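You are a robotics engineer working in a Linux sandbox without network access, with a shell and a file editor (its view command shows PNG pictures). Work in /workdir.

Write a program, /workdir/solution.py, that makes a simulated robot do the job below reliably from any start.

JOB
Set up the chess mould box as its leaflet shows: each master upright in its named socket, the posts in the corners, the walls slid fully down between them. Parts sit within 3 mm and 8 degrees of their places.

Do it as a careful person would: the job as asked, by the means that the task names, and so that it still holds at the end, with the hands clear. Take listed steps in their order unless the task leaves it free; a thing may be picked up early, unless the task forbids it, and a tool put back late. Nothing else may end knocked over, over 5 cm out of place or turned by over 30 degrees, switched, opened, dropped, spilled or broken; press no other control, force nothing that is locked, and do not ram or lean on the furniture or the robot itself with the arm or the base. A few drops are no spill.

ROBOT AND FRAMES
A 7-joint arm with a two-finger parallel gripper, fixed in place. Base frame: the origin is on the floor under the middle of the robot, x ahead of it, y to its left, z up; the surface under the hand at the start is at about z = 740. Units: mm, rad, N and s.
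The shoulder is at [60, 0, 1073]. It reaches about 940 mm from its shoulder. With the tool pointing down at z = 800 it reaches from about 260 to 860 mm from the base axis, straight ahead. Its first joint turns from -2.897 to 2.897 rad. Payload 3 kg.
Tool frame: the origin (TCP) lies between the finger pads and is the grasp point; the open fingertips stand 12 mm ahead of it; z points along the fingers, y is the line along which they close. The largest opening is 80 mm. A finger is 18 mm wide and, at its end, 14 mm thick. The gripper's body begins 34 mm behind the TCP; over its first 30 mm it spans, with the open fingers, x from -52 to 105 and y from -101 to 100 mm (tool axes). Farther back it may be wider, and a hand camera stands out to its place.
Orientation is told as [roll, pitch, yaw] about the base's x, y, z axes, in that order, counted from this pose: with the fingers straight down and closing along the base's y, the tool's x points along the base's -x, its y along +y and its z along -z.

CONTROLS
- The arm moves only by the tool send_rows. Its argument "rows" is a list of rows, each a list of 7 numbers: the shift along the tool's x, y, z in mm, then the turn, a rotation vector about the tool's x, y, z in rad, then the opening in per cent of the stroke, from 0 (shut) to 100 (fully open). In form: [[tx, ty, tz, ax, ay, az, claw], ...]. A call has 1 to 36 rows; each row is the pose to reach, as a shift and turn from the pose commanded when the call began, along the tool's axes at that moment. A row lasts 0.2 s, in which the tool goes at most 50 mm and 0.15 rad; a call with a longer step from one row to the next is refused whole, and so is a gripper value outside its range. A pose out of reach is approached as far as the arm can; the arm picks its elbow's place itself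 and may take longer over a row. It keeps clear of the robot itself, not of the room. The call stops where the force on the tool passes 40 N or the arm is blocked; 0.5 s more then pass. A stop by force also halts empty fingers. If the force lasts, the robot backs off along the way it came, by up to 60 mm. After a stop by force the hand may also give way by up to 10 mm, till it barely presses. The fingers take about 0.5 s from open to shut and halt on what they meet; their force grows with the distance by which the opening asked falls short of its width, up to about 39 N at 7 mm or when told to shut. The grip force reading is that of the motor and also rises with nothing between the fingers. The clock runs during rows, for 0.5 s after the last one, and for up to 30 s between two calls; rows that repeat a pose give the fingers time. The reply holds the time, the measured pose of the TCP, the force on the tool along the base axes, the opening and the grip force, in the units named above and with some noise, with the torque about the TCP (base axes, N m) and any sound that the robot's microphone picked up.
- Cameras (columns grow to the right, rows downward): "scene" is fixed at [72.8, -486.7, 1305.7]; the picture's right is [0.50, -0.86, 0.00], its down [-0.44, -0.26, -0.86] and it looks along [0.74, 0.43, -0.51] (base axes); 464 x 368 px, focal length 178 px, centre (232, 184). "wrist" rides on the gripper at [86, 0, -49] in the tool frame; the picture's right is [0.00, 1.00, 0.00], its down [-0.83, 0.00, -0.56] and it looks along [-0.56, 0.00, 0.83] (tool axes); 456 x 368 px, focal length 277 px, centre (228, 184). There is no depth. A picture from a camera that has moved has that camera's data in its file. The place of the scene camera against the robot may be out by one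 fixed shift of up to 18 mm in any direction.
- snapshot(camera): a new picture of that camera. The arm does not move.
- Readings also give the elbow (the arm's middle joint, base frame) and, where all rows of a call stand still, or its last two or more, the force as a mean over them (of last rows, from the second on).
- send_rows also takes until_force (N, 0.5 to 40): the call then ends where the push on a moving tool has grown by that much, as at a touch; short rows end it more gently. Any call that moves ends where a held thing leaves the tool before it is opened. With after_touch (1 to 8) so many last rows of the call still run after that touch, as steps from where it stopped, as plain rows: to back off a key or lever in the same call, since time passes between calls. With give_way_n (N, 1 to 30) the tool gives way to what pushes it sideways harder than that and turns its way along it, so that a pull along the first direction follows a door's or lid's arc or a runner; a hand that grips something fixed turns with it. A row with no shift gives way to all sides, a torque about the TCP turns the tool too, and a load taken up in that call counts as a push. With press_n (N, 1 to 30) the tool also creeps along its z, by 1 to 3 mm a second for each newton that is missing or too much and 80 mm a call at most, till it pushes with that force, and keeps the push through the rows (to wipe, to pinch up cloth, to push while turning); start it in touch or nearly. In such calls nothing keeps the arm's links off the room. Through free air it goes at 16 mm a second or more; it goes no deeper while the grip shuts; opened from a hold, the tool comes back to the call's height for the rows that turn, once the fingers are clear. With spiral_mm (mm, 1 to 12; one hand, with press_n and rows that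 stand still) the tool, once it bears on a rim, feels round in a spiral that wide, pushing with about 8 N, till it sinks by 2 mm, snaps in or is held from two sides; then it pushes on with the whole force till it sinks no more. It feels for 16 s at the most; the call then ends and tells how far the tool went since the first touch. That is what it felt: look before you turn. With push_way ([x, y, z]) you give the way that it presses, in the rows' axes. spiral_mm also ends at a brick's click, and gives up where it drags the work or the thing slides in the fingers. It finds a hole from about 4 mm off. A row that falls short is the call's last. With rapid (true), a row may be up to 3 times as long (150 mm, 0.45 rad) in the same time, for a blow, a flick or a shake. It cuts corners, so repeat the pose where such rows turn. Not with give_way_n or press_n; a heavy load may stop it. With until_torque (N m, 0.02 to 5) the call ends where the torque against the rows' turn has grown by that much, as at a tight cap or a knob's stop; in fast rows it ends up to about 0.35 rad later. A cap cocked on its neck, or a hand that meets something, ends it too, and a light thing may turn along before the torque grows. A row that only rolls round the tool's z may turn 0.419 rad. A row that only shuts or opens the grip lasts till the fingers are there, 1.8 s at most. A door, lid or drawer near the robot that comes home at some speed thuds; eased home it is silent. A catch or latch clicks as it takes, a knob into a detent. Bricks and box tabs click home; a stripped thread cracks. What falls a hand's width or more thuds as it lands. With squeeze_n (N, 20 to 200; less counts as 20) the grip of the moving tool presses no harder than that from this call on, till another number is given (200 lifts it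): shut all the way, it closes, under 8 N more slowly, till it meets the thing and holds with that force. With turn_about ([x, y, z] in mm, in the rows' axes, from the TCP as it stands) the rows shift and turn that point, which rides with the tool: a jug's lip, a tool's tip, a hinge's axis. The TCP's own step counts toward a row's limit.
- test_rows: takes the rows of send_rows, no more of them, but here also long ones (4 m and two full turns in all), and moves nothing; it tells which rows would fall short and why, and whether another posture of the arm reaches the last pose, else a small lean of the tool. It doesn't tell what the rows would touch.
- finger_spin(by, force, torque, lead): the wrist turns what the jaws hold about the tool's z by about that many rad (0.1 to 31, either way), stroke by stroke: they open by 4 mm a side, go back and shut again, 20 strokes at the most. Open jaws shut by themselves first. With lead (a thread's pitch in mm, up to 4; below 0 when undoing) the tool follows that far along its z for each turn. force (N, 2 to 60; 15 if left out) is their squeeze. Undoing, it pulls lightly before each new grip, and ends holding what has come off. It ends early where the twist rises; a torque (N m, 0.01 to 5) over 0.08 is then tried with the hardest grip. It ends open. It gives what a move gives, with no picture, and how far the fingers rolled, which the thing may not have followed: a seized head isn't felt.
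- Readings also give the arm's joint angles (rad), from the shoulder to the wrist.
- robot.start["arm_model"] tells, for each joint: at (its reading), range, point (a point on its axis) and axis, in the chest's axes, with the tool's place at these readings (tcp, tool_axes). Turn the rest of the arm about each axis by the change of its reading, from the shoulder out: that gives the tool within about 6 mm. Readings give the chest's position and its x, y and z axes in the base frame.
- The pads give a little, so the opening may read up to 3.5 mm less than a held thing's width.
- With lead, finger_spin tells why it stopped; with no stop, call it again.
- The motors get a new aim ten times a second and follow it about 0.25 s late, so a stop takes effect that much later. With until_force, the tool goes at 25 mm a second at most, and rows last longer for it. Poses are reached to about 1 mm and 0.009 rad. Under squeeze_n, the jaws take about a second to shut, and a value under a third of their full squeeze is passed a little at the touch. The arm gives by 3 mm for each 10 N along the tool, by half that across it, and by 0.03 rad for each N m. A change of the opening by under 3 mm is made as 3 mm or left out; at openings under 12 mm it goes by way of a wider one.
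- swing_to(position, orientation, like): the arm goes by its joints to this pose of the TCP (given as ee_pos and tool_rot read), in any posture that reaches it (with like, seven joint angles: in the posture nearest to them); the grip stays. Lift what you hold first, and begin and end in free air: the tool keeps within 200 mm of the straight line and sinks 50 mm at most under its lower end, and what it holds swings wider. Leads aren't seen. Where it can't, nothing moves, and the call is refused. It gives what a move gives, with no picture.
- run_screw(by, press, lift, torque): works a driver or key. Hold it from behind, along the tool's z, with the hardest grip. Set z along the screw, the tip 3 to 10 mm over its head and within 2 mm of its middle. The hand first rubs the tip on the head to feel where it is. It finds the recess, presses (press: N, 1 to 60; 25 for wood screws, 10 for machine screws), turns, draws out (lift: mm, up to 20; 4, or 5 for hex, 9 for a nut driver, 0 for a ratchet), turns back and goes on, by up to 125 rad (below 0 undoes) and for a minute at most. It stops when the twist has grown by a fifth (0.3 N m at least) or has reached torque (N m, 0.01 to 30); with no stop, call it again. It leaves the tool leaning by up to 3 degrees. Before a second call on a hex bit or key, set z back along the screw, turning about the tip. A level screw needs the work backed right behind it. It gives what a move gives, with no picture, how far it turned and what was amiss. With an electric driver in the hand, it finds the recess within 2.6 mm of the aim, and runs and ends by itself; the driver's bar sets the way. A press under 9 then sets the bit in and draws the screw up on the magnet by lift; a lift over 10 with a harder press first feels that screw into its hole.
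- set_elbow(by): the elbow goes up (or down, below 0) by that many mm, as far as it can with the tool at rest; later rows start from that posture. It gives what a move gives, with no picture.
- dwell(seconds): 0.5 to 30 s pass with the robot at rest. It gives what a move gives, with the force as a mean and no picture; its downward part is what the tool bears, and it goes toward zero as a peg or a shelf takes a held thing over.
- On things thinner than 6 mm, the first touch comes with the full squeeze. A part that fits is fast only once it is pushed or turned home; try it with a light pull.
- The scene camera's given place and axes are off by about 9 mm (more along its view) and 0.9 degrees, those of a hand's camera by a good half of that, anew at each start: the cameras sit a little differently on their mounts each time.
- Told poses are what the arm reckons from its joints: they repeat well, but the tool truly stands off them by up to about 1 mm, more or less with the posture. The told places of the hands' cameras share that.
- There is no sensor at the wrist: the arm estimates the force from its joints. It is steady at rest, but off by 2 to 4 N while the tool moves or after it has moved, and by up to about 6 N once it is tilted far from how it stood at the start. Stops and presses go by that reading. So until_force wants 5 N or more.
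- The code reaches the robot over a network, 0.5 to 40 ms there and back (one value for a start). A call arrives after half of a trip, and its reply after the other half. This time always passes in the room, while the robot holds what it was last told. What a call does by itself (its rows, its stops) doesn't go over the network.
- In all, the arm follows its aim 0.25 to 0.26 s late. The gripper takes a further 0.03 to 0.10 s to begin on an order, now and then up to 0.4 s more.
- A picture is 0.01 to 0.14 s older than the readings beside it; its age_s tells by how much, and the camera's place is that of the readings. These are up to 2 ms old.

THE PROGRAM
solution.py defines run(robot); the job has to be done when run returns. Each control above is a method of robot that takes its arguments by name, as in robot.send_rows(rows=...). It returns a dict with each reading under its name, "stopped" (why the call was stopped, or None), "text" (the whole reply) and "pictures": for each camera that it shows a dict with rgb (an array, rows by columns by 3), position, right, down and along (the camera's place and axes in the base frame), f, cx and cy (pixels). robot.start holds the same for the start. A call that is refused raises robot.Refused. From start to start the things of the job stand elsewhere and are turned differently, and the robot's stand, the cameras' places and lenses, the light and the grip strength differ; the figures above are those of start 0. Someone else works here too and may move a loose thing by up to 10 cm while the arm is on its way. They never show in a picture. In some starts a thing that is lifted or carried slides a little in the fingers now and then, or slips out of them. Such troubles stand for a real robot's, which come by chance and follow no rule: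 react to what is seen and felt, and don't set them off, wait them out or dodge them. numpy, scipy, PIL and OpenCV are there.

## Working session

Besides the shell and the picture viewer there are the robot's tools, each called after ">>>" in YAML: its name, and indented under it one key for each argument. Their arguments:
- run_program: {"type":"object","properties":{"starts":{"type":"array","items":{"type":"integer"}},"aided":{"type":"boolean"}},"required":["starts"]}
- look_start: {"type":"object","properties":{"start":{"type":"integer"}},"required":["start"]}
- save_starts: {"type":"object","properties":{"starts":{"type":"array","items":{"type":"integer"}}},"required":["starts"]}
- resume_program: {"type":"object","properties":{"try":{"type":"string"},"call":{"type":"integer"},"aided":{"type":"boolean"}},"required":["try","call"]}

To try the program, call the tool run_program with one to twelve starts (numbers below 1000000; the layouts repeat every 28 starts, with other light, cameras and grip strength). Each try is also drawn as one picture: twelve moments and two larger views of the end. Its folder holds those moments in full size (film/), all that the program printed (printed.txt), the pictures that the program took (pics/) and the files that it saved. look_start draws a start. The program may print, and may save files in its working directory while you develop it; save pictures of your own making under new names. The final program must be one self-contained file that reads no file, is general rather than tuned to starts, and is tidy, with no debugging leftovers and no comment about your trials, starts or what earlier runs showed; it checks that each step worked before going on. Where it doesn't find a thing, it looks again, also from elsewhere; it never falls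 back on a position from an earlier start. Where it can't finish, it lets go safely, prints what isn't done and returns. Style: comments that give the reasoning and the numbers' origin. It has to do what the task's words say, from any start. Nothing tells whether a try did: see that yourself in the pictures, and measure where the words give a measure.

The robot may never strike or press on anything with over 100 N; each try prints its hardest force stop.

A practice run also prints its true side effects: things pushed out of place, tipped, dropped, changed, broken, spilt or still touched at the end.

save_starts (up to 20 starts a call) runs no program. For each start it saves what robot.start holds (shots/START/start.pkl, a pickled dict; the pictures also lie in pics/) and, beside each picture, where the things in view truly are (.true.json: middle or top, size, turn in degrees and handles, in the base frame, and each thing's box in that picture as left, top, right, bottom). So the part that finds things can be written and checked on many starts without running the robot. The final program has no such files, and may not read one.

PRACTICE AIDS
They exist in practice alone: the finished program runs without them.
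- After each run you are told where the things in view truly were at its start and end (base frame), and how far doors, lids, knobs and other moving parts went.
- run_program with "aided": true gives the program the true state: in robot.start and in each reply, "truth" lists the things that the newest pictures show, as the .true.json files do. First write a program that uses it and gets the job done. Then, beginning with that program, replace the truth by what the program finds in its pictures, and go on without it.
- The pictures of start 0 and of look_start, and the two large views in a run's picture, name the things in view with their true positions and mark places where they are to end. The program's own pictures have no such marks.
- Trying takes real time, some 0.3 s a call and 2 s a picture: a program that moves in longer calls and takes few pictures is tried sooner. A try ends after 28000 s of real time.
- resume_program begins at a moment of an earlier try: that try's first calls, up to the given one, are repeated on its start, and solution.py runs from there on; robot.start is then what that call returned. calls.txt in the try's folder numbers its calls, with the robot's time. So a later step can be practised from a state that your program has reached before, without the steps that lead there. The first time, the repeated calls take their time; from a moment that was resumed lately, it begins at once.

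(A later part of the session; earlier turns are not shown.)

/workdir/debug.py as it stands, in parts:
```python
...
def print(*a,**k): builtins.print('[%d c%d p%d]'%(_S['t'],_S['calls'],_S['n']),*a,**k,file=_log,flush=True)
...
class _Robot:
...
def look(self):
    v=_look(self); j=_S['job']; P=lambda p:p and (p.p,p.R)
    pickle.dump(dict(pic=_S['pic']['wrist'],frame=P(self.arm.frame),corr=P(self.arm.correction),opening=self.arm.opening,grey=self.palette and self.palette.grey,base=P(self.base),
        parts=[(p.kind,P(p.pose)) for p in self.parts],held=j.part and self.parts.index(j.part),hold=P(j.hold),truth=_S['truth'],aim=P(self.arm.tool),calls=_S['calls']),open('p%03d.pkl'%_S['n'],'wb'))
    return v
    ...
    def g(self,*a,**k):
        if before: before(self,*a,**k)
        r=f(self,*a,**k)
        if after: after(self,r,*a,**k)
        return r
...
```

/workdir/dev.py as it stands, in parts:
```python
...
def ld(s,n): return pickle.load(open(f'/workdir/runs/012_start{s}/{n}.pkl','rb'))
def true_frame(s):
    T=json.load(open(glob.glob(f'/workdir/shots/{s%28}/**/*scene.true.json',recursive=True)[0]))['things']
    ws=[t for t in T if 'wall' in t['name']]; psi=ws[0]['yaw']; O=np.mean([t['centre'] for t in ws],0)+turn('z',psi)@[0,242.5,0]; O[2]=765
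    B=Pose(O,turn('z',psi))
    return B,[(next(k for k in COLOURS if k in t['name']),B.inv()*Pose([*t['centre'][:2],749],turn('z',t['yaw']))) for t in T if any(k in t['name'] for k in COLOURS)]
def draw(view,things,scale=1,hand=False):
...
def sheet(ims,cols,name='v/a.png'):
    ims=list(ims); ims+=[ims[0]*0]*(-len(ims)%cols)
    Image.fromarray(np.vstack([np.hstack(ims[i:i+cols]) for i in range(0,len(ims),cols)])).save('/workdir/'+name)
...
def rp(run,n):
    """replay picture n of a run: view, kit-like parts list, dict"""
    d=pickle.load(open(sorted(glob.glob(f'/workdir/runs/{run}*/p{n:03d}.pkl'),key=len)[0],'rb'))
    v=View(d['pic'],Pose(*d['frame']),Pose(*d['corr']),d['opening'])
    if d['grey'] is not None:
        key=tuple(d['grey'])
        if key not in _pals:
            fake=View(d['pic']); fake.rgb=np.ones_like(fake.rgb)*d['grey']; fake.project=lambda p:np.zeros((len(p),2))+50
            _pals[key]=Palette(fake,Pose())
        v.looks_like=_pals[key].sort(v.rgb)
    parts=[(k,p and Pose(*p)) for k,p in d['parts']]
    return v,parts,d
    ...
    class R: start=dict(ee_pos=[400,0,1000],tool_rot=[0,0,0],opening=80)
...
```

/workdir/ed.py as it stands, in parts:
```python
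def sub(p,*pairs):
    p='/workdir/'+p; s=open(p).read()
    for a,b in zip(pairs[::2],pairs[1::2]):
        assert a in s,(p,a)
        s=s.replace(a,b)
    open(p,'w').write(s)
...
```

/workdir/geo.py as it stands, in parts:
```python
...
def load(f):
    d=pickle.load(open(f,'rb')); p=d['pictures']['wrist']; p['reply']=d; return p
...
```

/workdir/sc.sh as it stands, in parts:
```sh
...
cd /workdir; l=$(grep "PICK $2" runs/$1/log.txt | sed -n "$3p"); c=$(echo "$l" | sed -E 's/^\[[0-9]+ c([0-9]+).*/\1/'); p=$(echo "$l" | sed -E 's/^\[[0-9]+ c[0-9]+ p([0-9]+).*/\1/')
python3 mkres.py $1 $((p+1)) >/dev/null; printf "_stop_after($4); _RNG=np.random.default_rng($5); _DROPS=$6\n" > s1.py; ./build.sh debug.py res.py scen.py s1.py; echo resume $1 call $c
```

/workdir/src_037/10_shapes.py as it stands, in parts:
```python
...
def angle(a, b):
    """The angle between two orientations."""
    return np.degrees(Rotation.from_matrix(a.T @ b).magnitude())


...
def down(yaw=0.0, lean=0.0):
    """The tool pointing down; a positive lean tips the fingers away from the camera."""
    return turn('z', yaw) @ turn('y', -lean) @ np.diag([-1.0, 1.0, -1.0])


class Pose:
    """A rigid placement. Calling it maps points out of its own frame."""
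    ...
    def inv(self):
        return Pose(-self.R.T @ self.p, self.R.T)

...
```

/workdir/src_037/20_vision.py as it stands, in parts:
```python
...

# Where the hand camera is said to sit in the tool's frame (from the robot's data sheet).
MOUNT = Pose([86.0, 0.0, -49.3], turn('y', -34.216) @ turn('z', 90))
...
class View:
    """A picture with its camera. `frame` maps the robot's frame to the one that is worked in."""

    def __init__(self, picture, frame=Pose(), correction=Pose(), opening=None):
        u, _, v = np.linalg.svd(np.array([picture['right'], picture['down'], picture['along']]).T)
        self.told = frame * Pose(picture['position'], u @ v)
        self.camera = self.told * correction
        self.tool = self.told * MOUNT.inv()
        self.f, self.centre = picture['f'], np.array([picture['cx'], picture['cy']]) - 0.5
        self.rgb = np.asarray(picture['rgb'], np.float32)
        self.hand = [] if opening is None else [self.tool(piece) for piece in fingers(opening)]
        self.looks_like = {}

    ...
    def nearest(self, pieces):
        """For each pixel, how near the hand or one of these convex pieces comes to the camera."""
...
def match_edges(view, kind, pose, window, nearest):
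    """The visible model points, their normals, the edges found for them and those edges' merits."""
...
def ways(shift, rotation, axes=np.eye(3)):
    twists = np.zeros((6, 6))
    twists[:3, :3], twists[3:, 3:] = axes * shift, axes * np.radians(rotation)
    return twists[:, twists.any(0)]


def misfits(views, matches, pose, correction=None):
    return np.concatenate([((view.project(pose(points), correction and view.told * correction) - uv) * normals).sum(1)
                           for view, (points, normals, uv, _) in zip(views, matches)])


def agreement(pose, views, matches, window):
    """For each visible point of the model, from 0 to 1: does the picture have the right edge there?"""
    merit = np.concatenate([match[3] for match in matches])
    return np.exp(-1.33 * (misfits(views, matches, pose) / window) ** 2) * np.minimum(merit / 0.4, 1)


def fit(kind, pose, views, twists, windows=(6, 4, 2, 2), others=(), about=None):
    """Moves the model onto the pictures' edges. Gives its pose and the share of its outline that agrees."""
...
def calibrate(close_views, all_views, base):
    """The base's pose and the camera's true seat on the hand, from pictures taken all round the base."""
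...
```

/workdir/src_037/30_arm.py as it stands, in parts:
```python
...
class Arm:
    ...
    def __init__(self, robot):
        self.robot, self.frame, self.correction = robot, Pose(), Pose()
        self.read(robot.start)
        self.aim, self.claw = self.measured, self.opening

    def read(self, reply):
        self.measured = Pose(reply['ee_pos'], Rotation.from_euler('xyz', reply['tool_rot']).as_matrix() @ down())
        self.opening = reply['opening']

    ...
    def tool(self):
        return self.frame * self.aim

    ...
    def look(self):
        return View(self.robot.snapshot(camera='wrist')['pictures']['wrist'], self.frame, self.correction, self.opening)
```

```bash
cd /workdir && sed -n '49,54p;511,515p' runs/037_start121/calls.txt | cut -c1-400; sed -E 's/^\[[0-9]+ /[/; s/ +/ /g' runs/037_start121/log.txt | grep "^.c\(43[0-9]\|44[0-3]\|45[0-9]\|46[0-3]\|50[5-9]\|51[0-9]\) " | cut -c1-170; for f in runs/03[27]_start*; do echo -n "$f: "; grep -o "lower left [-0-9.]*" $f/log.txt | cut -d' ' -f3 | head -22 | tr '\n' ' '; echo; done
```

```text
49 90.0 s send_rows
50 91.2 s send_rows
51 92.5 s send_rows
52 99.5 s send_rows
53 99.5 s snapshot
54 100.9 s send_rows
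511 810.9 s snapshot
512 814.1 s send_rows
513 815.7 s send_rows
514 815.8 s snapshot
515 821.5 s send_rows
[c431 p166] hold True q0.94 d[ 0.5 -0.6 -0. ] at [75. -3. 41.] (true-est [-0.1 1. -0.9] y0 t6)
[c433 p167] hold True q0.94 d[ 0.5 -0.6 -0. ] at [71. -3. 78.] (true-est [ 0.2 0.8 -0.3] y0 t6)
[c435 p168] hold True q0.94 d[ 0.5 -0.6 -0. ] at [56. -6. 78.] (true-est [-0.4 0.1 -0.7] y0 t3)
[c435 p168] base q0.64 d[-0.2 0.4 0. ] [-0.3 -0.4 0. ] y0.1 t0.0
[c442 p169] the long has moved in the fingers
[c442 p169] hold False q0.84 d[-0. -0.8 0.2] at [56. -7. 54.] (true-est [-0.1 -0.5 7.3] y0 t11)
[c442 p169] SETDOWN [55.8 -6.8 54.3] y-89.8 t4.7
[c442 p169] catch False
[c442 p169] spot [-108. -4. -16.] y-89.9 t0.0 tool yaw -90 tilt 4
[c451 p172] hold True q0.84 d[-0.2 -9.1 6.4] at [-53. -6. 77.] (true-est [-0.5 -1.9 7.1] y0 t6)
[c453 p173] hold True q0.78 d[-0.2 -0.5 1.2] at [-108. -6. 77.] (true-est [-0.3 -2.1 7.5] y0 t6)
[c456 p173] stop: stopped in row 9: the force on the tool changed by as much as was asked; th [-0.6, 1.1, 2.0] 4.8
[c456 p173] lower left 4.5
[c456 p173] REGRIP [-108. -4. -16.] y-89.9 t0.0 True
[c462 p176] regripped True 4.8 yaw -90 tilt 0 (true-est [ 0.4 -2.2 -4.9] y0 t0)
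[c511 p195] hold True q0.90 d[-0.2 0.9 1. ] at [56. -4. 56.] (true-est [ 0. 1.1 -0.1] y0 t0)
[c513 p195] stop: stopped in row 5: the force on the tool changed by as much as was asked; th [-2.1, 1.8, 2.0] 4.8
[c513 p195] lower left 4.4
[c513 p195] the wall does not go down; putting the long down
[c514 p196] hold True q0.53 d[-0.4 -3.2 0.8] at [56. -3. 0.] (true-est [-0.7 0.7 -0.7] y0 t0)
[c514 p196] SETDOWN [56. -2.7 0.2] y-89.8 t0.3
[c514 p196] catch False
[c514 p196] spot [-108. -4. -16.] y-90.0 t0.0 tool yaw -90 tilt 0
[c517 p197] hold True q0.53 d[-0.4 -3.2 0.8] at [56. -4. 78.] (true-est [-0.5 0.7 -0.4] y0 t0)
[c519 p198] hold True q0.53 d[-0.4 -3.2 0.8] at [ 1. -6. 78.] (true-est [ 0.1 0.9 -1. ] y0 t0)
runs/032_start110: -0.1 -0.4 -0.1 -0.4 -0.1 -0.5 0.1 0.1 -0.8 -0.3 -0.4 -0.3 -0.1 -0.1 
runs/032_start111: 0.2 -0.3 -0.1 3.9 -0.0 -0.4 0.2 0.1 0.2 -0.2 -0.2 
runs/032_start112: -0.1 0.1 0.0 3.8 0.0 -1.0 0.6 0.1 0.2 0.1 -0.2 0.5 -0.0 0.1 
runs/032_start113: 0.2 0.2 3.4 -0.1 -0.1 -0.1 0.3 10.6 0.1 -0.2 10.9 0.5 0.5 -4.5 0.4 2.8 -4.4 0.3 1.0 0.2 
runs/032_start114: 0.1 0.4 0.2 0.3 5.0 -0.1 0.1 0.2 0.5 0.4 0.3 -0.0 0.2 0.2 
runs/032_start115: 0.3 0.2 0.0 0.3 0.3 -0.0 0.4 0.1 0.2 0.4 0.4 0.1 -0.0 0.2 -0.2 
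runs/032_start116: -0.2 -0.6 -0.5 1.9 -0.0 -0.5 -0.2 -0.4 11.8 0.4 10.7 0.0 -0.0 0.1 0.3 0.2 
runs/032_start117: -0.2 -0.6 -0.2 -4.1 0.1 -0.1 -0.2 0.1 0.3 12.0 0.3 0.1 0.3 3.3 0.1 0.0 
runs/032_start118: 0.4 0.3 0.5 0.3 0.1 0.0 -0.2 11.6 0.5 0.4 -0.1 -0.1 -0.2 0.1 
runs/032_start119: -0.1 0.2 0.2 0.5 -0.0 0.6 0.3 0.2 0.6 0.5 0.1 -0.0 0.1 0.1 
runs/037_start120: -0.0 -0.6 -0.0 -0.2 -0.1 0.2 0.0 0.1 1.8 12.2 2.0 -0.1 -0.2 -7.9 8.1 -0.3 -0.3 0.1 -1.3 -1.4 0.4 
runs/037_start121: 9.1 9.3 9.2 9.1 -15.3 9.3 9.4 16.8 15.5 16.6 16.5 4.5 4.4 4.3 4.0 -93.2 
runs/037_start122: -0.2 0.1 0.3 -0.6 -0.0 
runs/037_start123: 0.1 -0.1 -0.7 -0.2 -0.2 0.3 -0.3 0.6 0.1 -0.5 -0.1 -0.0 -0.0 -0.0 
runs/037_start124: -0.4 -0.2 -0.2 3.7 -0.3 -0.3 0.0 12.1 11.2 11.7 -0.3 -0.3 -0.2 -1.7 -0.3 
runs/037_start125: 0.3 -0.0 0.2 0.2 0.1 0.4 -0.1 0.3 0.5 0.3 -0.9 -9.2 
runs/037_start126: 4.4 0.2 0.0 -0.2 0.2 0.5 0.2 12.1 -0.2 -0.0 12.1 -0.4 -0.5 0.1 0.1 
runs/037_start127: 1.5 -0.3 0.0 0.2 -0.7 -0.2 -0.2 11.3 0.1 -0.2 -0.1 0.3 0.5 0.2 0.4 
runs/037_start128: -0.1 -0.5 -0.2 4.1 -0.2 -0.1 -0.4 -0.1 11.4 -0.2 0.4 0.4 -0.1 0.0 
runs/037_start129: 0.2 0.2 0.0 0.2 0.1 0.1 -0.1 -0.2 -0.1 0.5 -6.3 -0.6 -2.1 -3.0 0.1 0.1 0.2 -0.1 
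```

```bash
cd /workdir && cat > t7.py <<'EOF'
from dev import *
for run in sys.argv[1:]:
  for dd in sorted(glob.glob(f'runs/{run}*')):
    E=[]
    for f in sorted(glob.glob(dd+'/p*.pkl'))[8:]:
        d=pickle.load(open(f,'rb')); v=View(d['pic'],Pose(*d['frame'])); a=Pose(*d['aim'])
        E.append(a.R.T@(v.tool.p-a.p))
    E=np.array(E); print(dd,np.median(E,0),E.std(0))
EOF
python3 t7.py 037
```

```text
runs/037_start120 [ 0.32 -0.14 -0.04] [0.32 0.27 0.24]
runs/037_start121 [-3.03 -0.08  4.31] [0.31 0.31 0.43]
runs/037_start122 [-0.12 -0.07  0.13] [0.29 0.31 0.27]
runs/037_start123 [-0.07 -0.29 -0.08] [0.35 0.28 0.24]
runs/037_start124 [-0.42 -0.01 -0.11] [0.29 0.36 0.23]
runs/037_start125 [-0.02  0.25  0.03] [0.32 0.28 0.27]
runs/037_start126 [-0.1  -0.29  0.06] [0.29 0.29 0.24]
runs/037_start127 [-0.07  0.32  0.05] [0.31 0.27 0.23]
runs/037_start128 [-0.15  0.39 -0.06] [0.29 0.27 0.26]
runs/037_start129 [-0.13 -0.32  0.04] [0.31 0.29 0.23]
```

```bash
cd /workdir && python3 t7.py 028 032 | awk '{print}' | cut -c1-60; cat > t8.py <<'EOF'
from dev import *
for f in sorted(glob.glob('shots/*/start.pkl'),key=lambda f:int(f.split('/')[1])):
    s=pickle.load(open(f,'rb')); p=s['pictures']['wrist']
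    m=Pose(s['ee_pos'], Rotation.from_euler('xyz', s['tool_rot']).as_matrix() @ down())
    M=m.inv()*View(p).told
    print(f.split('/')[1],(M.p-MOUNT.p).round(1),'%.2f'%angle(M.R,MOUNT.R),'f %.0f'%p['f'],p['rgb'].shape[:2],end=' | ')
EOF
python3 t8.py
```

```text
runs/028_start100 [-0.26  0.08  0.09] [0.27 0.31 0.26]
runs/028_start101 [-0.99  0.17  1.63] [0.29 0.31 0.26]
runs/028_start102 [-1.42 -0.38  1.2 ] [0.35 0.44 0.29]
runs/028_start103 [ 0.05 -0.15  0.05] [0.34 0.29 0.27]
runs/028_start104 [ 0.25 -0.01  0.03] [0.3  0.28 0.27]
runs/028_start105 [ 0.13 -0.11  0.05] [0.35 0.26 0.27]
runs/028_start106 [0.2  0.36 0.09] [0.33 0.29 0.26]
runs/028_start107 [0.13 0.15 0.  ] [0.26 0.29 0.24]
runs/028_start108 [-0.28 -0.15  0.  ] [0.29 0.29 0.25]
runs/028_start109 [0.3  0.03 0.12] [0.29 0.35 0.28]
runs/032_start110 [ 0.16  0.15 -0.12] [0.27 0.3  0.26]
runs/032_start111 [ 0.15 -0.19  0.09] [0.3  0.29 0.26]
runs/032_start112 [-0.25  0.21 -0.03] [0.33 0.28 0.25]
runs/032_start113 [-0.17  0.07  0.08] [0.28 0.31 0.28]
runs/032_start114 [-0.15  0.19  0.19] [0.27 0.27 0.24]
runs/032_start115 [-0.09  0.11  0.08] [0.29 0.26 0.24]
runs/032_start116 [ 0.04 -0.23 -0.03] [0.34 0.25 0.26]
runs/032_start117 [ 0.13  0.24 -0.03] [0.31 0.29 0.24]
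runs/032_start118 [ 0.15 -0.2   0.05] [0.29 0.25 0.24]
runs/032_start119 [0.08 0.23 0.07] [0.25 0.25 0.24]
0 [ 0.4 -0.1 -0.3] 0.15 f 277 (368, 456) | 1 [-0.2 -0.3  0.2] 0.12 f 277 (368, 456) | 2 [-0.3  0.5  0.1] 0.10 f 277 (368, 456) | 3 [-0.3 -0.4  0. ] 0.08 f 277 (368, 456) | 4 [ 0.2  0.  -0.2] 0.09 f 277 (368, 456) | 5 [-0.   0.4 -0.1] 0.17 f 277 (368, 456) | 6 [ 0.3 -0.2 -0.1] 0.20 f 277 (368, 456) | 7 [0.3 0.2 0. ] 0.16 f 277 (368, 456) | 8 [-0.1  0.5  0. ] 0.14 f 277 (368, 456) | 9 [0.3 0.1 0.2] 0.07 f 277 (368, 456) | 10 [ 0.  -0.1  0. ] 0.05 f 277 (368, 456) | 11 [-0.3 -0.1  0.1] 0.14 f 277 (368, 456) | 12 [-0.6  0.   0.2] 0.06 f 277 (368, 456) | 13 [ 0.1 -0.3 -0.1] 0.06 f 277 (368, 456) | 14 [ 0.2 -0.2 -0. ] 0.05 f 277 (368, 456) | 15 [-0.1  0.  -0.5] 0.03 f 277 (368, 456) | 16 [-0.2 -0.3  0. ] 0.14 f 277 (368, 456) | 17 [-0.1  0.   0.3] 0.06 f 277 (368, 456) | 18 [ 0.1 -0.6  0.1] 0.06 f 277 (368, 456) | 19 [-0.3  0.2  0. ] 0.06 f 277 (368, 456) | 20 [-0.1 -0.2  0.2] 0.18 f 277 (368, 456) | 21 [-0.3 -0.1  0.1] 0.08 f 277 (368, 456) | 22 [ 0.2 -0.3 -0. ] 0.05 f 277 (368, 456) | 23 [ 0.1 -0.4  0.1] 0.15 f 277 (368, 456) | 24 [-0.3  0.1 -0.1] 0.05 f 277 (368, 456) | 25 [ 0.1  0.4 -0.2] 0.09 f 277 (368, 456) | 26 [-0.   0.5  0.1] 0.09 f 277 (368, 456) | 27 [ 0.1 -0.3  0.3] 0.05 f 277 (368, 456) | 
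```

>>> save_starts:
  starts: [121,149,177,200,201,202,203,204,205,206,207,208,209,210,211,212,213,214,215,216]

```text
shots/121: start.pkl, pics/000_scene.true.json, pics/000_wrist.true.json
shots/149: start.pkl, pics/000_scene.true.json, pics/000_wrist.true.json
shots/177: start.pkl, pics/000_scene.true.json, pics/000_wrist.true.json
shots/200: start.pkl, pics/000_scene.true.json, pics/000_wrist.true.json
shots/201: start.pkl, pics/000_scene.true.json, pics/000_wrist.true.json
shots/202: start.pkl, pics/000_scene.true.json, pics/000_wrist.true.json
shots/203: start.pkl, pics/000_scene.true.json, pics/000_wrist.true.json
shots/204: start.pkl, pics/000_scene.true.json, pics/000_wrist.true.json
shots/205: start.pkl, pics/000_scene.true.json, pics/000_wrist.true.json
shots/206: start.pkl, pics/000_scene.true.json, pics/000_wrist.true.json
shots/207: start.pkl, pics/000_scene.true.json, pics/000_wrist.true.json
shots/208: start.pkl, pics/000_scene.true.json, pics/000_wrist.true.json
shots/209: start.pkl, pics/000_scene.true.json, pics/000_wrist.true.json
shots/210: start.pkl, pics/000_scene.true.json, pics/000_wrist.true.json
shots/211: start.pkl, pics/000_scene.true.json, pics/000_wrist.true.json
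shots/212: start.pkl, pics/000_scene.true.json, pics/000_wrist.true.json
shots/213: start.pkl, pics/000_scene.true.json, pics/000_wrist.true.json
shots/214: start.pkl, pics/000_scene.true.json, pics/000_wrist.true.json
shots/215: start.pkl, pics/000_scene.true.json, pics/000_wrist.true.json
shots/216: start.pkl, pics/000_scene.true.json, pics/000_wrist.true.json
```

```bash
cd /workdir && python3 t8.py | tr '|' '\n' | tail -21
```

```text
 121 [-3.4 -0.1  4.4] 0.07 f 277 (368, 456) 
 149 [-0.2  0.2 -0.3] 0.08 f 277 (368, 456) 
 177 [-0.3  0.1  0.2] 0.07 f 277 (368, 456) 
 200 [-0.3  0.5 -0.2] 0.05 f 277 (368, 456) 
 201 [0.5 0.1 0.2] 0.13 f 277 (368, 456) 
 202 [-1.8 -0.   3.5] 0.10 f 277 (368, 456) 
 203 [-0.2  0.4 -0.1] 0.15 f 277 (368, 456) 
 204 [ 0.4 -0.3  0.2] 0.11 f 277 (368, 456) 
 205 [-0.   0.6 -0. ] 0.18 f 277 (368, 456) 
 206 [-0.6 -0.1 -0.1] 0.13 f 277 (368, 456) 
 207 [ 0.3 -0.5  0.3] 0.19 f 277 (368, 456) 
 208 [ 0.  -0.3  0.1] 0.11 f 277 (368, 456) 
 209 [ 0.1  0.  -0.1] 0.13 f 277 (368, 456) 
 210 [ 0.3 -0.  -0.4] 0.14 f 277 (368, 456) 
 211 [-0.5  0.3  1.3] 0.05 f 277 (368, 456) 
 212 [-0.4  0.4  0.1] 0.05 f 277 (368, 456) 
 213 [-0.2  0.1  0.1] 0.04 f 277 (368, 456) 
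 214 [-0.1  0.  -0. ] 0.15 f 277 (368, 456) 
 215 [-0.3 -0.1  0.1] 0.15 f 277 (368, 456) 
 216 [-0.4  0.4  0.3] 0.08 f 277 (368, 456) 
 
```

```bash
cd /workdir && python3 - <<'EOF'
from ed import *
sub('src/20_vision.py','''# Where the hand camera is said to sit in the tool's frame (from the robot's data sheet).''','''# Where the hand camera sits in the tool's frame, by the robot's data sheet.''',
'correction=Pose(), opening=None):','correction=Pose(), opening=None, mount=MOUNT):','self.told * MOUNT.inv()','self.told * mount.inv()')
sub('src/30_arm.py','''        self.aim, self.claw = self.measured, self.opening
''','''        self.aim, self.claw = self.measured, self.opening
        self.mounts = []                                # where each picture put the camera on the hand
''','''        return View(self.robot.snapshot(camera='wrist')['pictures']['wrist'], self.frame, self.correction, self.opening)
''','''        """The camera's told place is steadier than the TCP's, so it is used to tell where the tool is. It may
        differ from the data sheet's by some millimetres, which the mean of all readings shows."""
        reply = self.robot.snapshot(camera='wrist')
        picture = reply['pictures']['wrist']
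        self.read(reply)
        self.mounts.append(self.measured.inv()(picture['position']))
        return View(picture, self.frame, self.correction, self.opening, Pose(np.mean(self.mounts, 0), MOUNT.R))
''')
sub('debug.py',"opening=self.arm.opening,grey","opening=self.arm.opening,mount=np.mean(self.arm.mounts,0),grey")
sub('dev.py',"Pose(*d['corr']),d['opening'])","Pose(*d['corr']),d['opening'],Pose(d.get('mount',MOUNT.p),MOUNT.R))")
from dev import *
print(ld(1,'c0').keys())
print(sorted(glob.glob('runs/037_start122/p0*.pkl'))[:9])
EOF
cat > t10.py <<'EOF'
from dev import *
def calviews(run):
    L=[l for l in open(f'runs/{run}/log.txt') if 'calibrated True' in l][0]; n=int(L.split(']')[0].split('p')[1])
    vs=[rp(run,j)[0] for j in range(n-5,n+1)]; d=rp(run,n)[2]
    return vs,Pose(*d['frame']),d
def truebase(run,F):
    s=int(run.split('start')[1]); return F*true_frame(s%28)[0]
if __name__=='__main__':
    run=sys.argv[1]; vs,F,d=calviews(run); b,c=calibrate(vs[:4],vs,Pose()); T=truebase(run,F)
    print(b.p-T.p,c.p,Rotation.from_matrix(c.R).as_rotvec(degrees=True))
    sheet([draw(v,[('base',b)],1) for v in vs],3)
    for v in vs:
        m=match_edges(v,'base',b,2,v.nearest([])); print(len(m[3]),agreement(b,[v],[m],2).mean().round(2),end=' | ')
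EOF
python3 t10.py 037_start122;
```

```text
dict_keys(['stopped', 'text', 'taken', 'truth', 'pictures'])
['runs/037_start122/p002.pkl', 'runs/037_start122/p003.pkl', 'runs/037_start122/p004.pkl', 'runs/037_start122/p005.pkl', 'runs/037_start122/p006.pkl', 'runs/037_start122/p007.pkl', 'runs/037_start122/p008.pkl', 'runs/037_start122/p009.pkl', 'runs/037_start122/p010.pkl']
[ 0.76 -1.06 -3.6 ] [ 2.73 -7.92 10.56] [-0.41 -0.07  0.73]
248 0.89 | 243 0.76 | 249 0.97 | 264 0.82 | 107 0.98 | 121 0.98 | 
```

View /workdir/v/a.png

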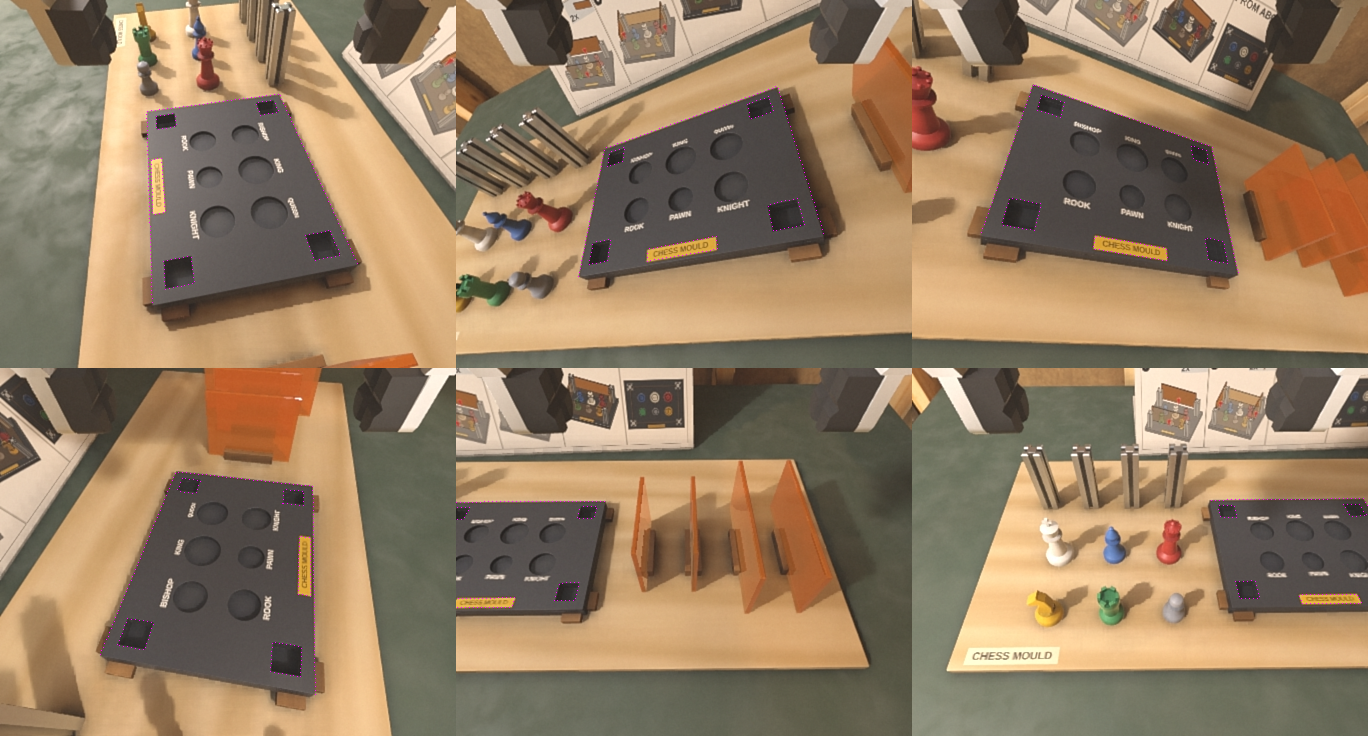

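```bash
cd /workdir && cat > t11.py <<'EOF'
from t10 import *
print({k:v for k,v in ld(1,'c0').items() if k in('text','taken')},{k:v for k,v in ld(1,'c0')['pictures']['wrist'].items() if k!='rgb'})
for run in ['037_start122','037_start120','037_start124']:
    vs,F,d=calviews(run); b,c=calibrate(vs[:4],vs,Pose()); T=truebase(run,F)
    print(run,b.p-T.p,c.p)
    for j,v in enumerate(vs):
        dd=rp(run,3+j)[2]; a=Pose(*dd['aim'])
        own,q=fit('base',b,[v],ways([5,5,8],[.6,.6,2]),(4,2,2))
        m=match_edges(v,'base',b,2,v.nearest([])); r=misfits([v],[m],b); g=m[3]>.3
        sh=np.linalg.lstsq(np.c_[m[1][g],np.ones(g.sum())],r[g],rcond=None)[0]
        print('  ',j,'age',dd['pic'].get('age_s'),'tool-aim',v.tool.p-a.p,'%.2f'%angle(v.tool.R,a.R),'rms %.2f'%r[g].std(),'shift',sh,'own',own.p-b.p,'%.2f'%q)
EOF
python3 t11.py
```

```text
{'text': 'taken', 'taken': ''} {'position': array([ 403.8,  282.5, 1095.2]), 'right': array([-0.71,  0.71, -0.  ]), 'down': array([0.58, 0.58, 0.56]), 'along': array([ 0.4 ,  0.4 , -0.83]), 'f': 277.1, 'cx': 228.0, 'cy': 184.0, 'age_s': 0.039}
037_start122 [ 0.76 -1.06 -3.6 ] [ 2.73 -7.92 10.56]
   0 age 0.033 tool-aim [ 0.01 -0.07 -0.11] 0.22 rms 0.28 shift [ 0.11 -0.03  0.03] own [ 0.08 -0.02  0.1 ] 0.90
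   1 age 0.021 tool-aim [ 0.04 -0.08 -0.03] 0.26 rms 0.55 shift [-0.44  0.73  0.17] own [-0.5   0.51 -0.28] 0.84
   2 age 0.036 tool-aim [ 0.16 -0.49  0.15] 0.38 rms 0.30 shift [-0.16 -0.31  0.13] own [0.11 0.1  0.13] 0.98
   3 age 0.047 tool-aim [ 0.02 -0.24  0.03] 0.16 rms 0.41 shift [-0.04 -0.49  0.06] own [-0.02 -0.28  0.25] 0.85
   4 age 0.037 tool-aim [-0.34  0.1  -0.56] 0.17 rms 0.19 shift [ 0.35 -0.    0.15] own [-0.1  -0.35 -0.01] 0.99
   5 age 0.027 tool-aim [ 0.02 -0.04 -0.06] 0.10 rms 0.16 shift [-0.13 -0.09  0.13] own [-0.09  0.18  0.17] 0.99
037_start120 [-1.72  0.57  1.16] [0.58 3.73 2.06]
   0 age 0.016 tool-aim [-0.29  0.09 -0.49] 0.24 rms 0.26 shift [ 0.13  0.03 -0.01] own [ 0.16  0.01 -0.07] 0.94
   1 age 0.017 tool-aim [-0.4  -0.07 -0.16] 0.17 rms 0.41 shift [ 0.02 -0.51  0.06] own [ 0.37 -0.15  0.21] 0.85
   2 age 0.026 tool-aim [-0.52 -0.49 -0.28] 0.21 rms 0.68 shift [-0.13  0.94  0.11] own [-0.57 -0.21 -0.75] 0.98
   3 age 0.028 tool-aim [-0.21  0.1   0.27] 0.31 rms 0.28 shift [ 0.1  -0.    0.02] own [-0.12 -0.02 -0.01] 0.90
   4 age 0.043 tool-aim [-0.72 -0.2  -0.13] 0.16 rms 0.21 shift [-0.39 -0.06  0.08] own [-0.09  0.38  0.24] 1.00
   5 age 0.025 tool-aim [-0.33  0.04 -0.17] 0.25 rms 0.45 shift [ 0.9  -0.05  0.06] own [-0.07 -0.97  0.16] 1.00
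037_start124 [ 0.79 -0.27 -0.04] [-0.07 -0.2  -0.46]
   0 age 0.048 tool-aim [-0.19 -0.14  0.12] 0.11 rms 0.35 shift [ 0.   -0.18  0.03] own [-0.08 -0.03  0.32] 0.84
   1 age 0.03 tool-aim [0.61 0.23 0.23] 0.24 rms 0.15 shift [-0.04  0.1   0.2 ] own [-0.14 -0.   -0.09] 0.83
   2 age 0.046 tool-aim [ 0.46 -0.73  0.4 ] 0.16 rms 0.26 shift [ 0.02 -0.13  0.2 ] own [ 0.09 -0.09 -0.11] 0.95
   3 age 0.041 tool-aim [ 0.35 -0.51 -0.31] 0.17 rms 0.29 shift [-0.09 -0.    0.14] own [ 0.05 -0.09 -0.25] 0.86
   4 age 0.055 tool-aim [ 0.44 -0.31  0.15] 0.12 rms 0.28 shift [-0.26 -0.21  0.24] own [-0.34  0.03  0.65] 0.98
   5 age 0.025 tool-aim [ 1.03 -0.26  0.02] 0.07 rms 0.23 shift [ 0.09 -0.2   0.22] own [-0.14  0.04  0.43] 0.97
```

```bash
cd /workdir && python3 - <<'EOF'
from ed import *
sub('src/30_arm.py','''        reply = self.robot.snapshot(camera='wrist')
        picture = reply['pictures']['wrist']
        self.read(reply)
''','''        picture = self.robot.snapshot(camera='wrist')['pictures']['wrist']
''')
EOF
sed -E 's/^\[[0-9]+ /[/; s/ +/ /g' runs/037_start125/log.txt | grep "^.c\(39[0-9]\|4[0-6][0-9]\) " | grep -v seek | cut -c1-170 | tail -36; grep -i "wall\|long" runs/037_start125/printed.txt | head -3 | cut -c1-300; cat mkres.py held.py
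```

```text
[c416 p155] hold True q0.94 d[ 1.2 -0.4 -0. ] at [ -99. -316. 2.] (true-est [-0.4 0.9 0.2] y0 t0)
[c420 p156] hold True q0.94 d[ 1.2 -0.4 -0. ] at [-108. -265. -10.] (true-est [0.2 1.1 0.1] y0 t0)
[c422 p157] hold True q0.94 d[ 1.2 -0.4 -0. ] at [-105. -212. -10.] (true-est [0.4 1.1 0.1] y0 t0)
[c425 p158] hold True q0.94 d[ 1.2 -0.4 -0. ] at [-102. -159. 1.] (true-est [-0.2 1.2 -0.7] y0 t0)
[c428 p159] hold True q0.94 d[ 1.2 -0.4 -0. ] at [ -98. -106. 4.] (true-est [ 0.1 0.9 -0.3] y0 t0)
[c431 p160] hold True q0.94 d[ 1.2 -0.4 -0. ] at [-95. -53. 2.] (true-est [ 0.6 1.1 -0.2] y0 t0)
[c433 p161] hold True q0.94 d[ 1.2 -0.4 -0. ] at [-92. -0. 4.] (true-est [0.4 0.9 0.2] y0 t0)
[c435 p162] hold True q0.94 d[ 1.2 -0.4 -0. ] at [-78. 0. 5.] (true-est [ 0.3 1.2 -0.2] y0 t6)
[c437 p163] hold True q0.94 d[ 1.2 -0.4 -0. ] at [-75. 0. 45.] (true-est [0.6 0.7 0. ] y0 t6)
[c439 p164] hold True q0.94 d[ 1.2 -0.4 -0. ] at [-70. -1. 82.] (true-est [0.3 1.4 0.1] y0 t6)
[c441 p165] hold True q0.94 d[ 1.2 -0.4 -0. ] at [-56. -1. 83.] (true-est [ 0.6 0.8 -0.1] y0 t3)
[c441 p165] base q0.79 d[0. 1.4 0. ] [0.2 2.1 0. ] y-0.0 t0.0
[c451 p165] stop: stopped in row 4: the force on the tool changed by as much as was asked; th [0.4, -1.7, 3.3] 4.7
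[c452 p165] something was in the way; putting the long down
[c453 p166] the long has moved in the fingers
[c453 p166] hold False q0.83 d[-0.1 0.5 -0.1] at [-56. 3. 65.] (true-est [ 0.7 9.4 -9.2] y0 t17)
[c453 p166] SETDOWN [-56.3 2.6 65.1] y-89.8 t2.4
[c453 p166] catch False
[c453 p166] spot [ -96. -208. -16.] y-89.8 t0.0 tool yaw -90 tilt 28
[c455 p167] hold True q0.83 d[0.5 5.6 1.5] at [-57. 3. 84.] (true-est [ 0.5 8.5 -8.8] y0 t17)
[c458 p167] stop: stopped in row 5: the force on the tool changed by as much as was asked; th [-2.3, 0.7, 1.3] 4.7
[c459 p167] something was in the way; putting the long down
[c460 p168] the long has moved in the fingers
[c460 p168] hold False q0.77 d[-0.9 2.3 -1. ] at [-60. -10. 83.] (true-est [ 2. -0.8 -10.4] y1 t16)
[c460 p168] SETDOWN [-60. -10. 82.5] y-91.0 t7.1
[c460 p168] spot [-108. 56. -16.] y89.0 t0.0 tool yaw 90 tilt 35
[c462 p169] hold True q0.77 d[-0.9 2.3 -1. ] at [-60. -10. 91.] (true-est [ 2. -0.5 -9.7] y1 t16)
[c463 p169] stop: stopped in row 3: the force on the tool changed by as much as was asked; th [-4.2, 1.6, 2.2] 4.7
[c464 p169] something was in the way; putting the long down
[c465 p170] hold True q0.77 d[-0.9 2.3 -1. ] at [-56. -14. 91.] (true-est [ 1.1 -0.2 -10.1] y1 t16)
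[c465 p170] SETDOWN [-55.7 -14.1 91.2] y-90.7 t7.0
[c465 p170] spot [-216. -16. -25.] y29.0 t0.0 tool yaw 30 tilt 35
[c466 p170] stop: stopped in row 3: the force on the tool changed by as much as was asked; th [-3.7, 0.7, 0.5] 4.7
[c467 p170] something was in the way; looking again
[c468 p170] stop: stopped in row 8: the force on the tool changed by as much as was asked; th [-3.8, 0.1, 0.5] 4.7
[c468 p170] lower left -9.2
"""mkres.py RUN PIC -> res.py : practice harness that seeds the kit from a saved picture's state (for resume_program)"""
import sys,pickle,glob,numpy as np
d=pickle.load(open(sorted(glob.glob(f'/workdir/runs/{sys.argv[1]}*/p{int(sys.argv[2]):03d}.pkl'),key=len)[0],'rb'))
L=lambda p:p and (np.array(p[0]).tolist(),np.array(p[1]).tolist())
st=dict(frame=L(d['frame']),corr=L(d['corr']),grey=np.array(d['grey']).tolist(),base=L(d['base']),parts=[L(p) for k,p in d['parts']],hold=L(d['hold']),held=d['held'])
open('/workdir/res.py','w').write(f'''
_ST={st!r}
_fb=Kit.find_board
def _seed(self):
    Kit.find_board=_fb
    self.arm.frame,self.arm.correction,self.base=Pose(*_ST['frame']),Pose(*_ST['corr']),Pose(*_ST['base'])
    fake=View(dict(position=[0,0,0],right=[1,0,0],down=[0,1,0],along=[0,0,1],f=1,cx=0,cy=0,rgb=np.ones((99,99,3))*_ST['grey'])); fake.project=lambda p:np.zeros((len(p),2))+50
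    self.palette=Palette(fake,Pose())
    for p,q in zip(self.parts,_ST['parts']):
        if q: p.at(Pose(*q))
Kit.find_board=_seed
Kit.take_stock=lambda self: (_scenario(_S['job']) if '_scenario' in globals() else None, self.find_missing())
''')
print('calls',d['calls'],'held',d['held'],'opening',d['opening'])

def _scenario(job):
    job.arm.claw=0; job.part=job.kit.parts[_ST['held']]; job.hold=Pose(*_ST['hold']); job.taken=job.arm.tool.R; job.depth=job.hold.inv().p[2]; job.sure=_SURE
    kind,goal=job.open_steps()[0]
    job.check_hold(); job.deliver(goal)
_SURE=True
```

```bash
cd /workdir && grep "  base\|DONE" runs/037_start125/log.txt | sed -E 's/^\[[0-9]+ /[/; s/ +/ /g' | sed -n '14,36p' | cut -c1-120; cat > t12.py <<'EOF'
from dev import *
run=sys.argv[1]; ims=[]
for n in map(int,sys.argv[2:]):
    v,parts,d=rp(run,n); F=Pose(*d['frame'])
    print(n,[(t['name'].split()[0][:4],F(t['centre']).round(1).tolist(),t['tilt']) for t in d['truth'] if 'post' in t['name'] or 'base' in t['name'] or 'long' in t['name']])
    th=[(k,p) for i,(k,p) in enumerate(parts) if p and i!=d['held'] and k=='post']
    if d['held'] is not None: th.append((parts[d['held']][0],v.tool*Pose(*d['hold'])))
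    ims.append(draw(v,th+[('base',Pose(*d['base']))],1.5))
sheet(ims,2)
EOF
python3 t12.py 037_start125 164 165 166 167
```

```text
[c170 p64] base q0.85 d[-0.2 -0. 0. ] [-0.1 -0.3 0. ] y-0.1 t0.0
[c170 p64] DONE True pawn q0.86 d[1.1 0.5 0. ] (true-est [-0.4 -1.8 -1.8] y-176 t0)
[c189 p71] base q0.96 d[ 0.1 -0.3 0. ] [ 0. -0.6 0. ] y-0.1 t0.0
[c194 p72] base q0.97 d[0.2 0.5 0. ] [ 0.2 -0.1 0. ] y-0.1 t0.0
[c194 p72] DONE True rook q0.85 d[-0.3 0.2 0. ] (true-est [ 0.1 -1.8 -1.5] y85 t0)
[c219 p82] base q0.53 d[-0.3 -0.3 0. ] [-0.2 -0.4 0. ] y-0.0 t0.0
[c224 p83] base q0.59 d[0.2 0.2 0. ] [ 0. -0.2 0. ] y-0.1 t0.0
[c224 p83] DONE True post q0.77 d[0.9 0.3 0. ] (true-est [-0.4 -1.1 -1.2] y89 t0)
[c246 p91] base q0.96 d[ 0.1 -0.3 0. ] [ 0.1 -0.5 0. ] y-0.1 t0.0
[c251 p92] base q0.92 d[0.2 0.1 0. ] [ 0.3 -0.4 0. ] y-0.0 t0.0
[c251 p92] DONE True post q0.89 d[0.8 0.2 0. ] (true-est [-0.2 -0.9 -1.4] y89 t0)
[c281 p105] base q0.84 d[-0.3 0.4 0. ] [0. 0. 0.] y0.0 t0.0
[c286 p106] base q0.75 d[-0.1 -0.1 0. ] [-0.1 -0.1 0. ] y-0.1 t0.0
[c286 p106] DONE True post q0.90 d[1.1 0.2 0. ] (true-est [-0.9 -1.7 -1.1] y89 t0)
[c307 p114] base q0.96 d[ 0.2 -0.2 0. ] [ 0.1 -0.3 0. ] y-0.1 t0.0
[c312 p115] base q0.87 d[ 0.2 -0. 0. ] [ 0.3 -0.4 0. ] y-0.1 t0.0
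[c312 p115] DONE True post q0.92 d[0.8 0.3 0. ] (true-est [-0.7 -1.5 -1.3] y179 t0)
[c386 p145] base q0.62 d[-0.4 0.8 0. ] [-0.1 0.5 0. ] y-0.1 t0.0
[c398 p147] base q0.69 d[0.3 0.3 0. ] [0.2 0.7 0. ] y0.1 t0.0
[c398 p147] DONE True long q0.72 d[ 0.6 0. -0.2] (true-est [-0.1 -0.6 -1.1] y0 t0)
[c441 p165] base q0.79 d[0. 1.4 0. ] [0.2 2.1 0. ] y-0.0 t0.0
[c471 p171] base q0.64 d[-0.4 -2.5 0. ] [-0.2 -0.4 0. ] y0.1 t0.0
164 [('slot', [56.5, -83.2, 30.8], 0), ('slot', [57.0, 80.9, 30.6], 0), ('slot', [-55.3, -82.8, 30.9], 0), ('slot', [-55.5, 80.5, 30.7], 0), ('long', [-66.2, 0.8, 120.8], 6), ('long', [56.7, 0.3, 37.7], 0), ('moul', [0.1, -1.0, -9.2], 0)]
165 [('slot', [56.5, -83.2, 30.8], 0), ('slot', [57.0, 80.9, 30.6], 0), ('slot', [-55.3, -82.8, 30.9], 0), ('slot', [-55.5, 80.5, 30.7], 0), ('long', [-54.9, 2.1, 121.8], 3), ('long', [56.7, 0.3, 37.7], 0), ('moul', [0.1, -1.0, -9.2], 0)]
166 [('slot', [55.8, -82.5, 30.8], 0), ('slot', [57.0, 80.9, 30.6], 0), ('slot', [-55.3, -82.8, 30.9], 0), ('slot', [-55.5, 81.9, 30.7], 1), ('long', [-54.9, 10.6, 94.8], 17), ('long', [56.7, 0.3, 37.7], 0), ('moul', [0.1, -1.0, -9.2], 0)]
167 [('slot', [56.5, -83.2, 30.8], 0), ('slot', [57.0, 80.9, 30.6], 0), ('slot', [-55.3, -82.8, 30.9], 0), ('slot', [-54.7, 81.2, 30.7], 0), ('long', [-55.6, 9.9, 113.8], 17), ('long', [56.7, 0.3, 37.7], 0), ('moul', [0.1, -1.0, -9.2], 0)]
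```

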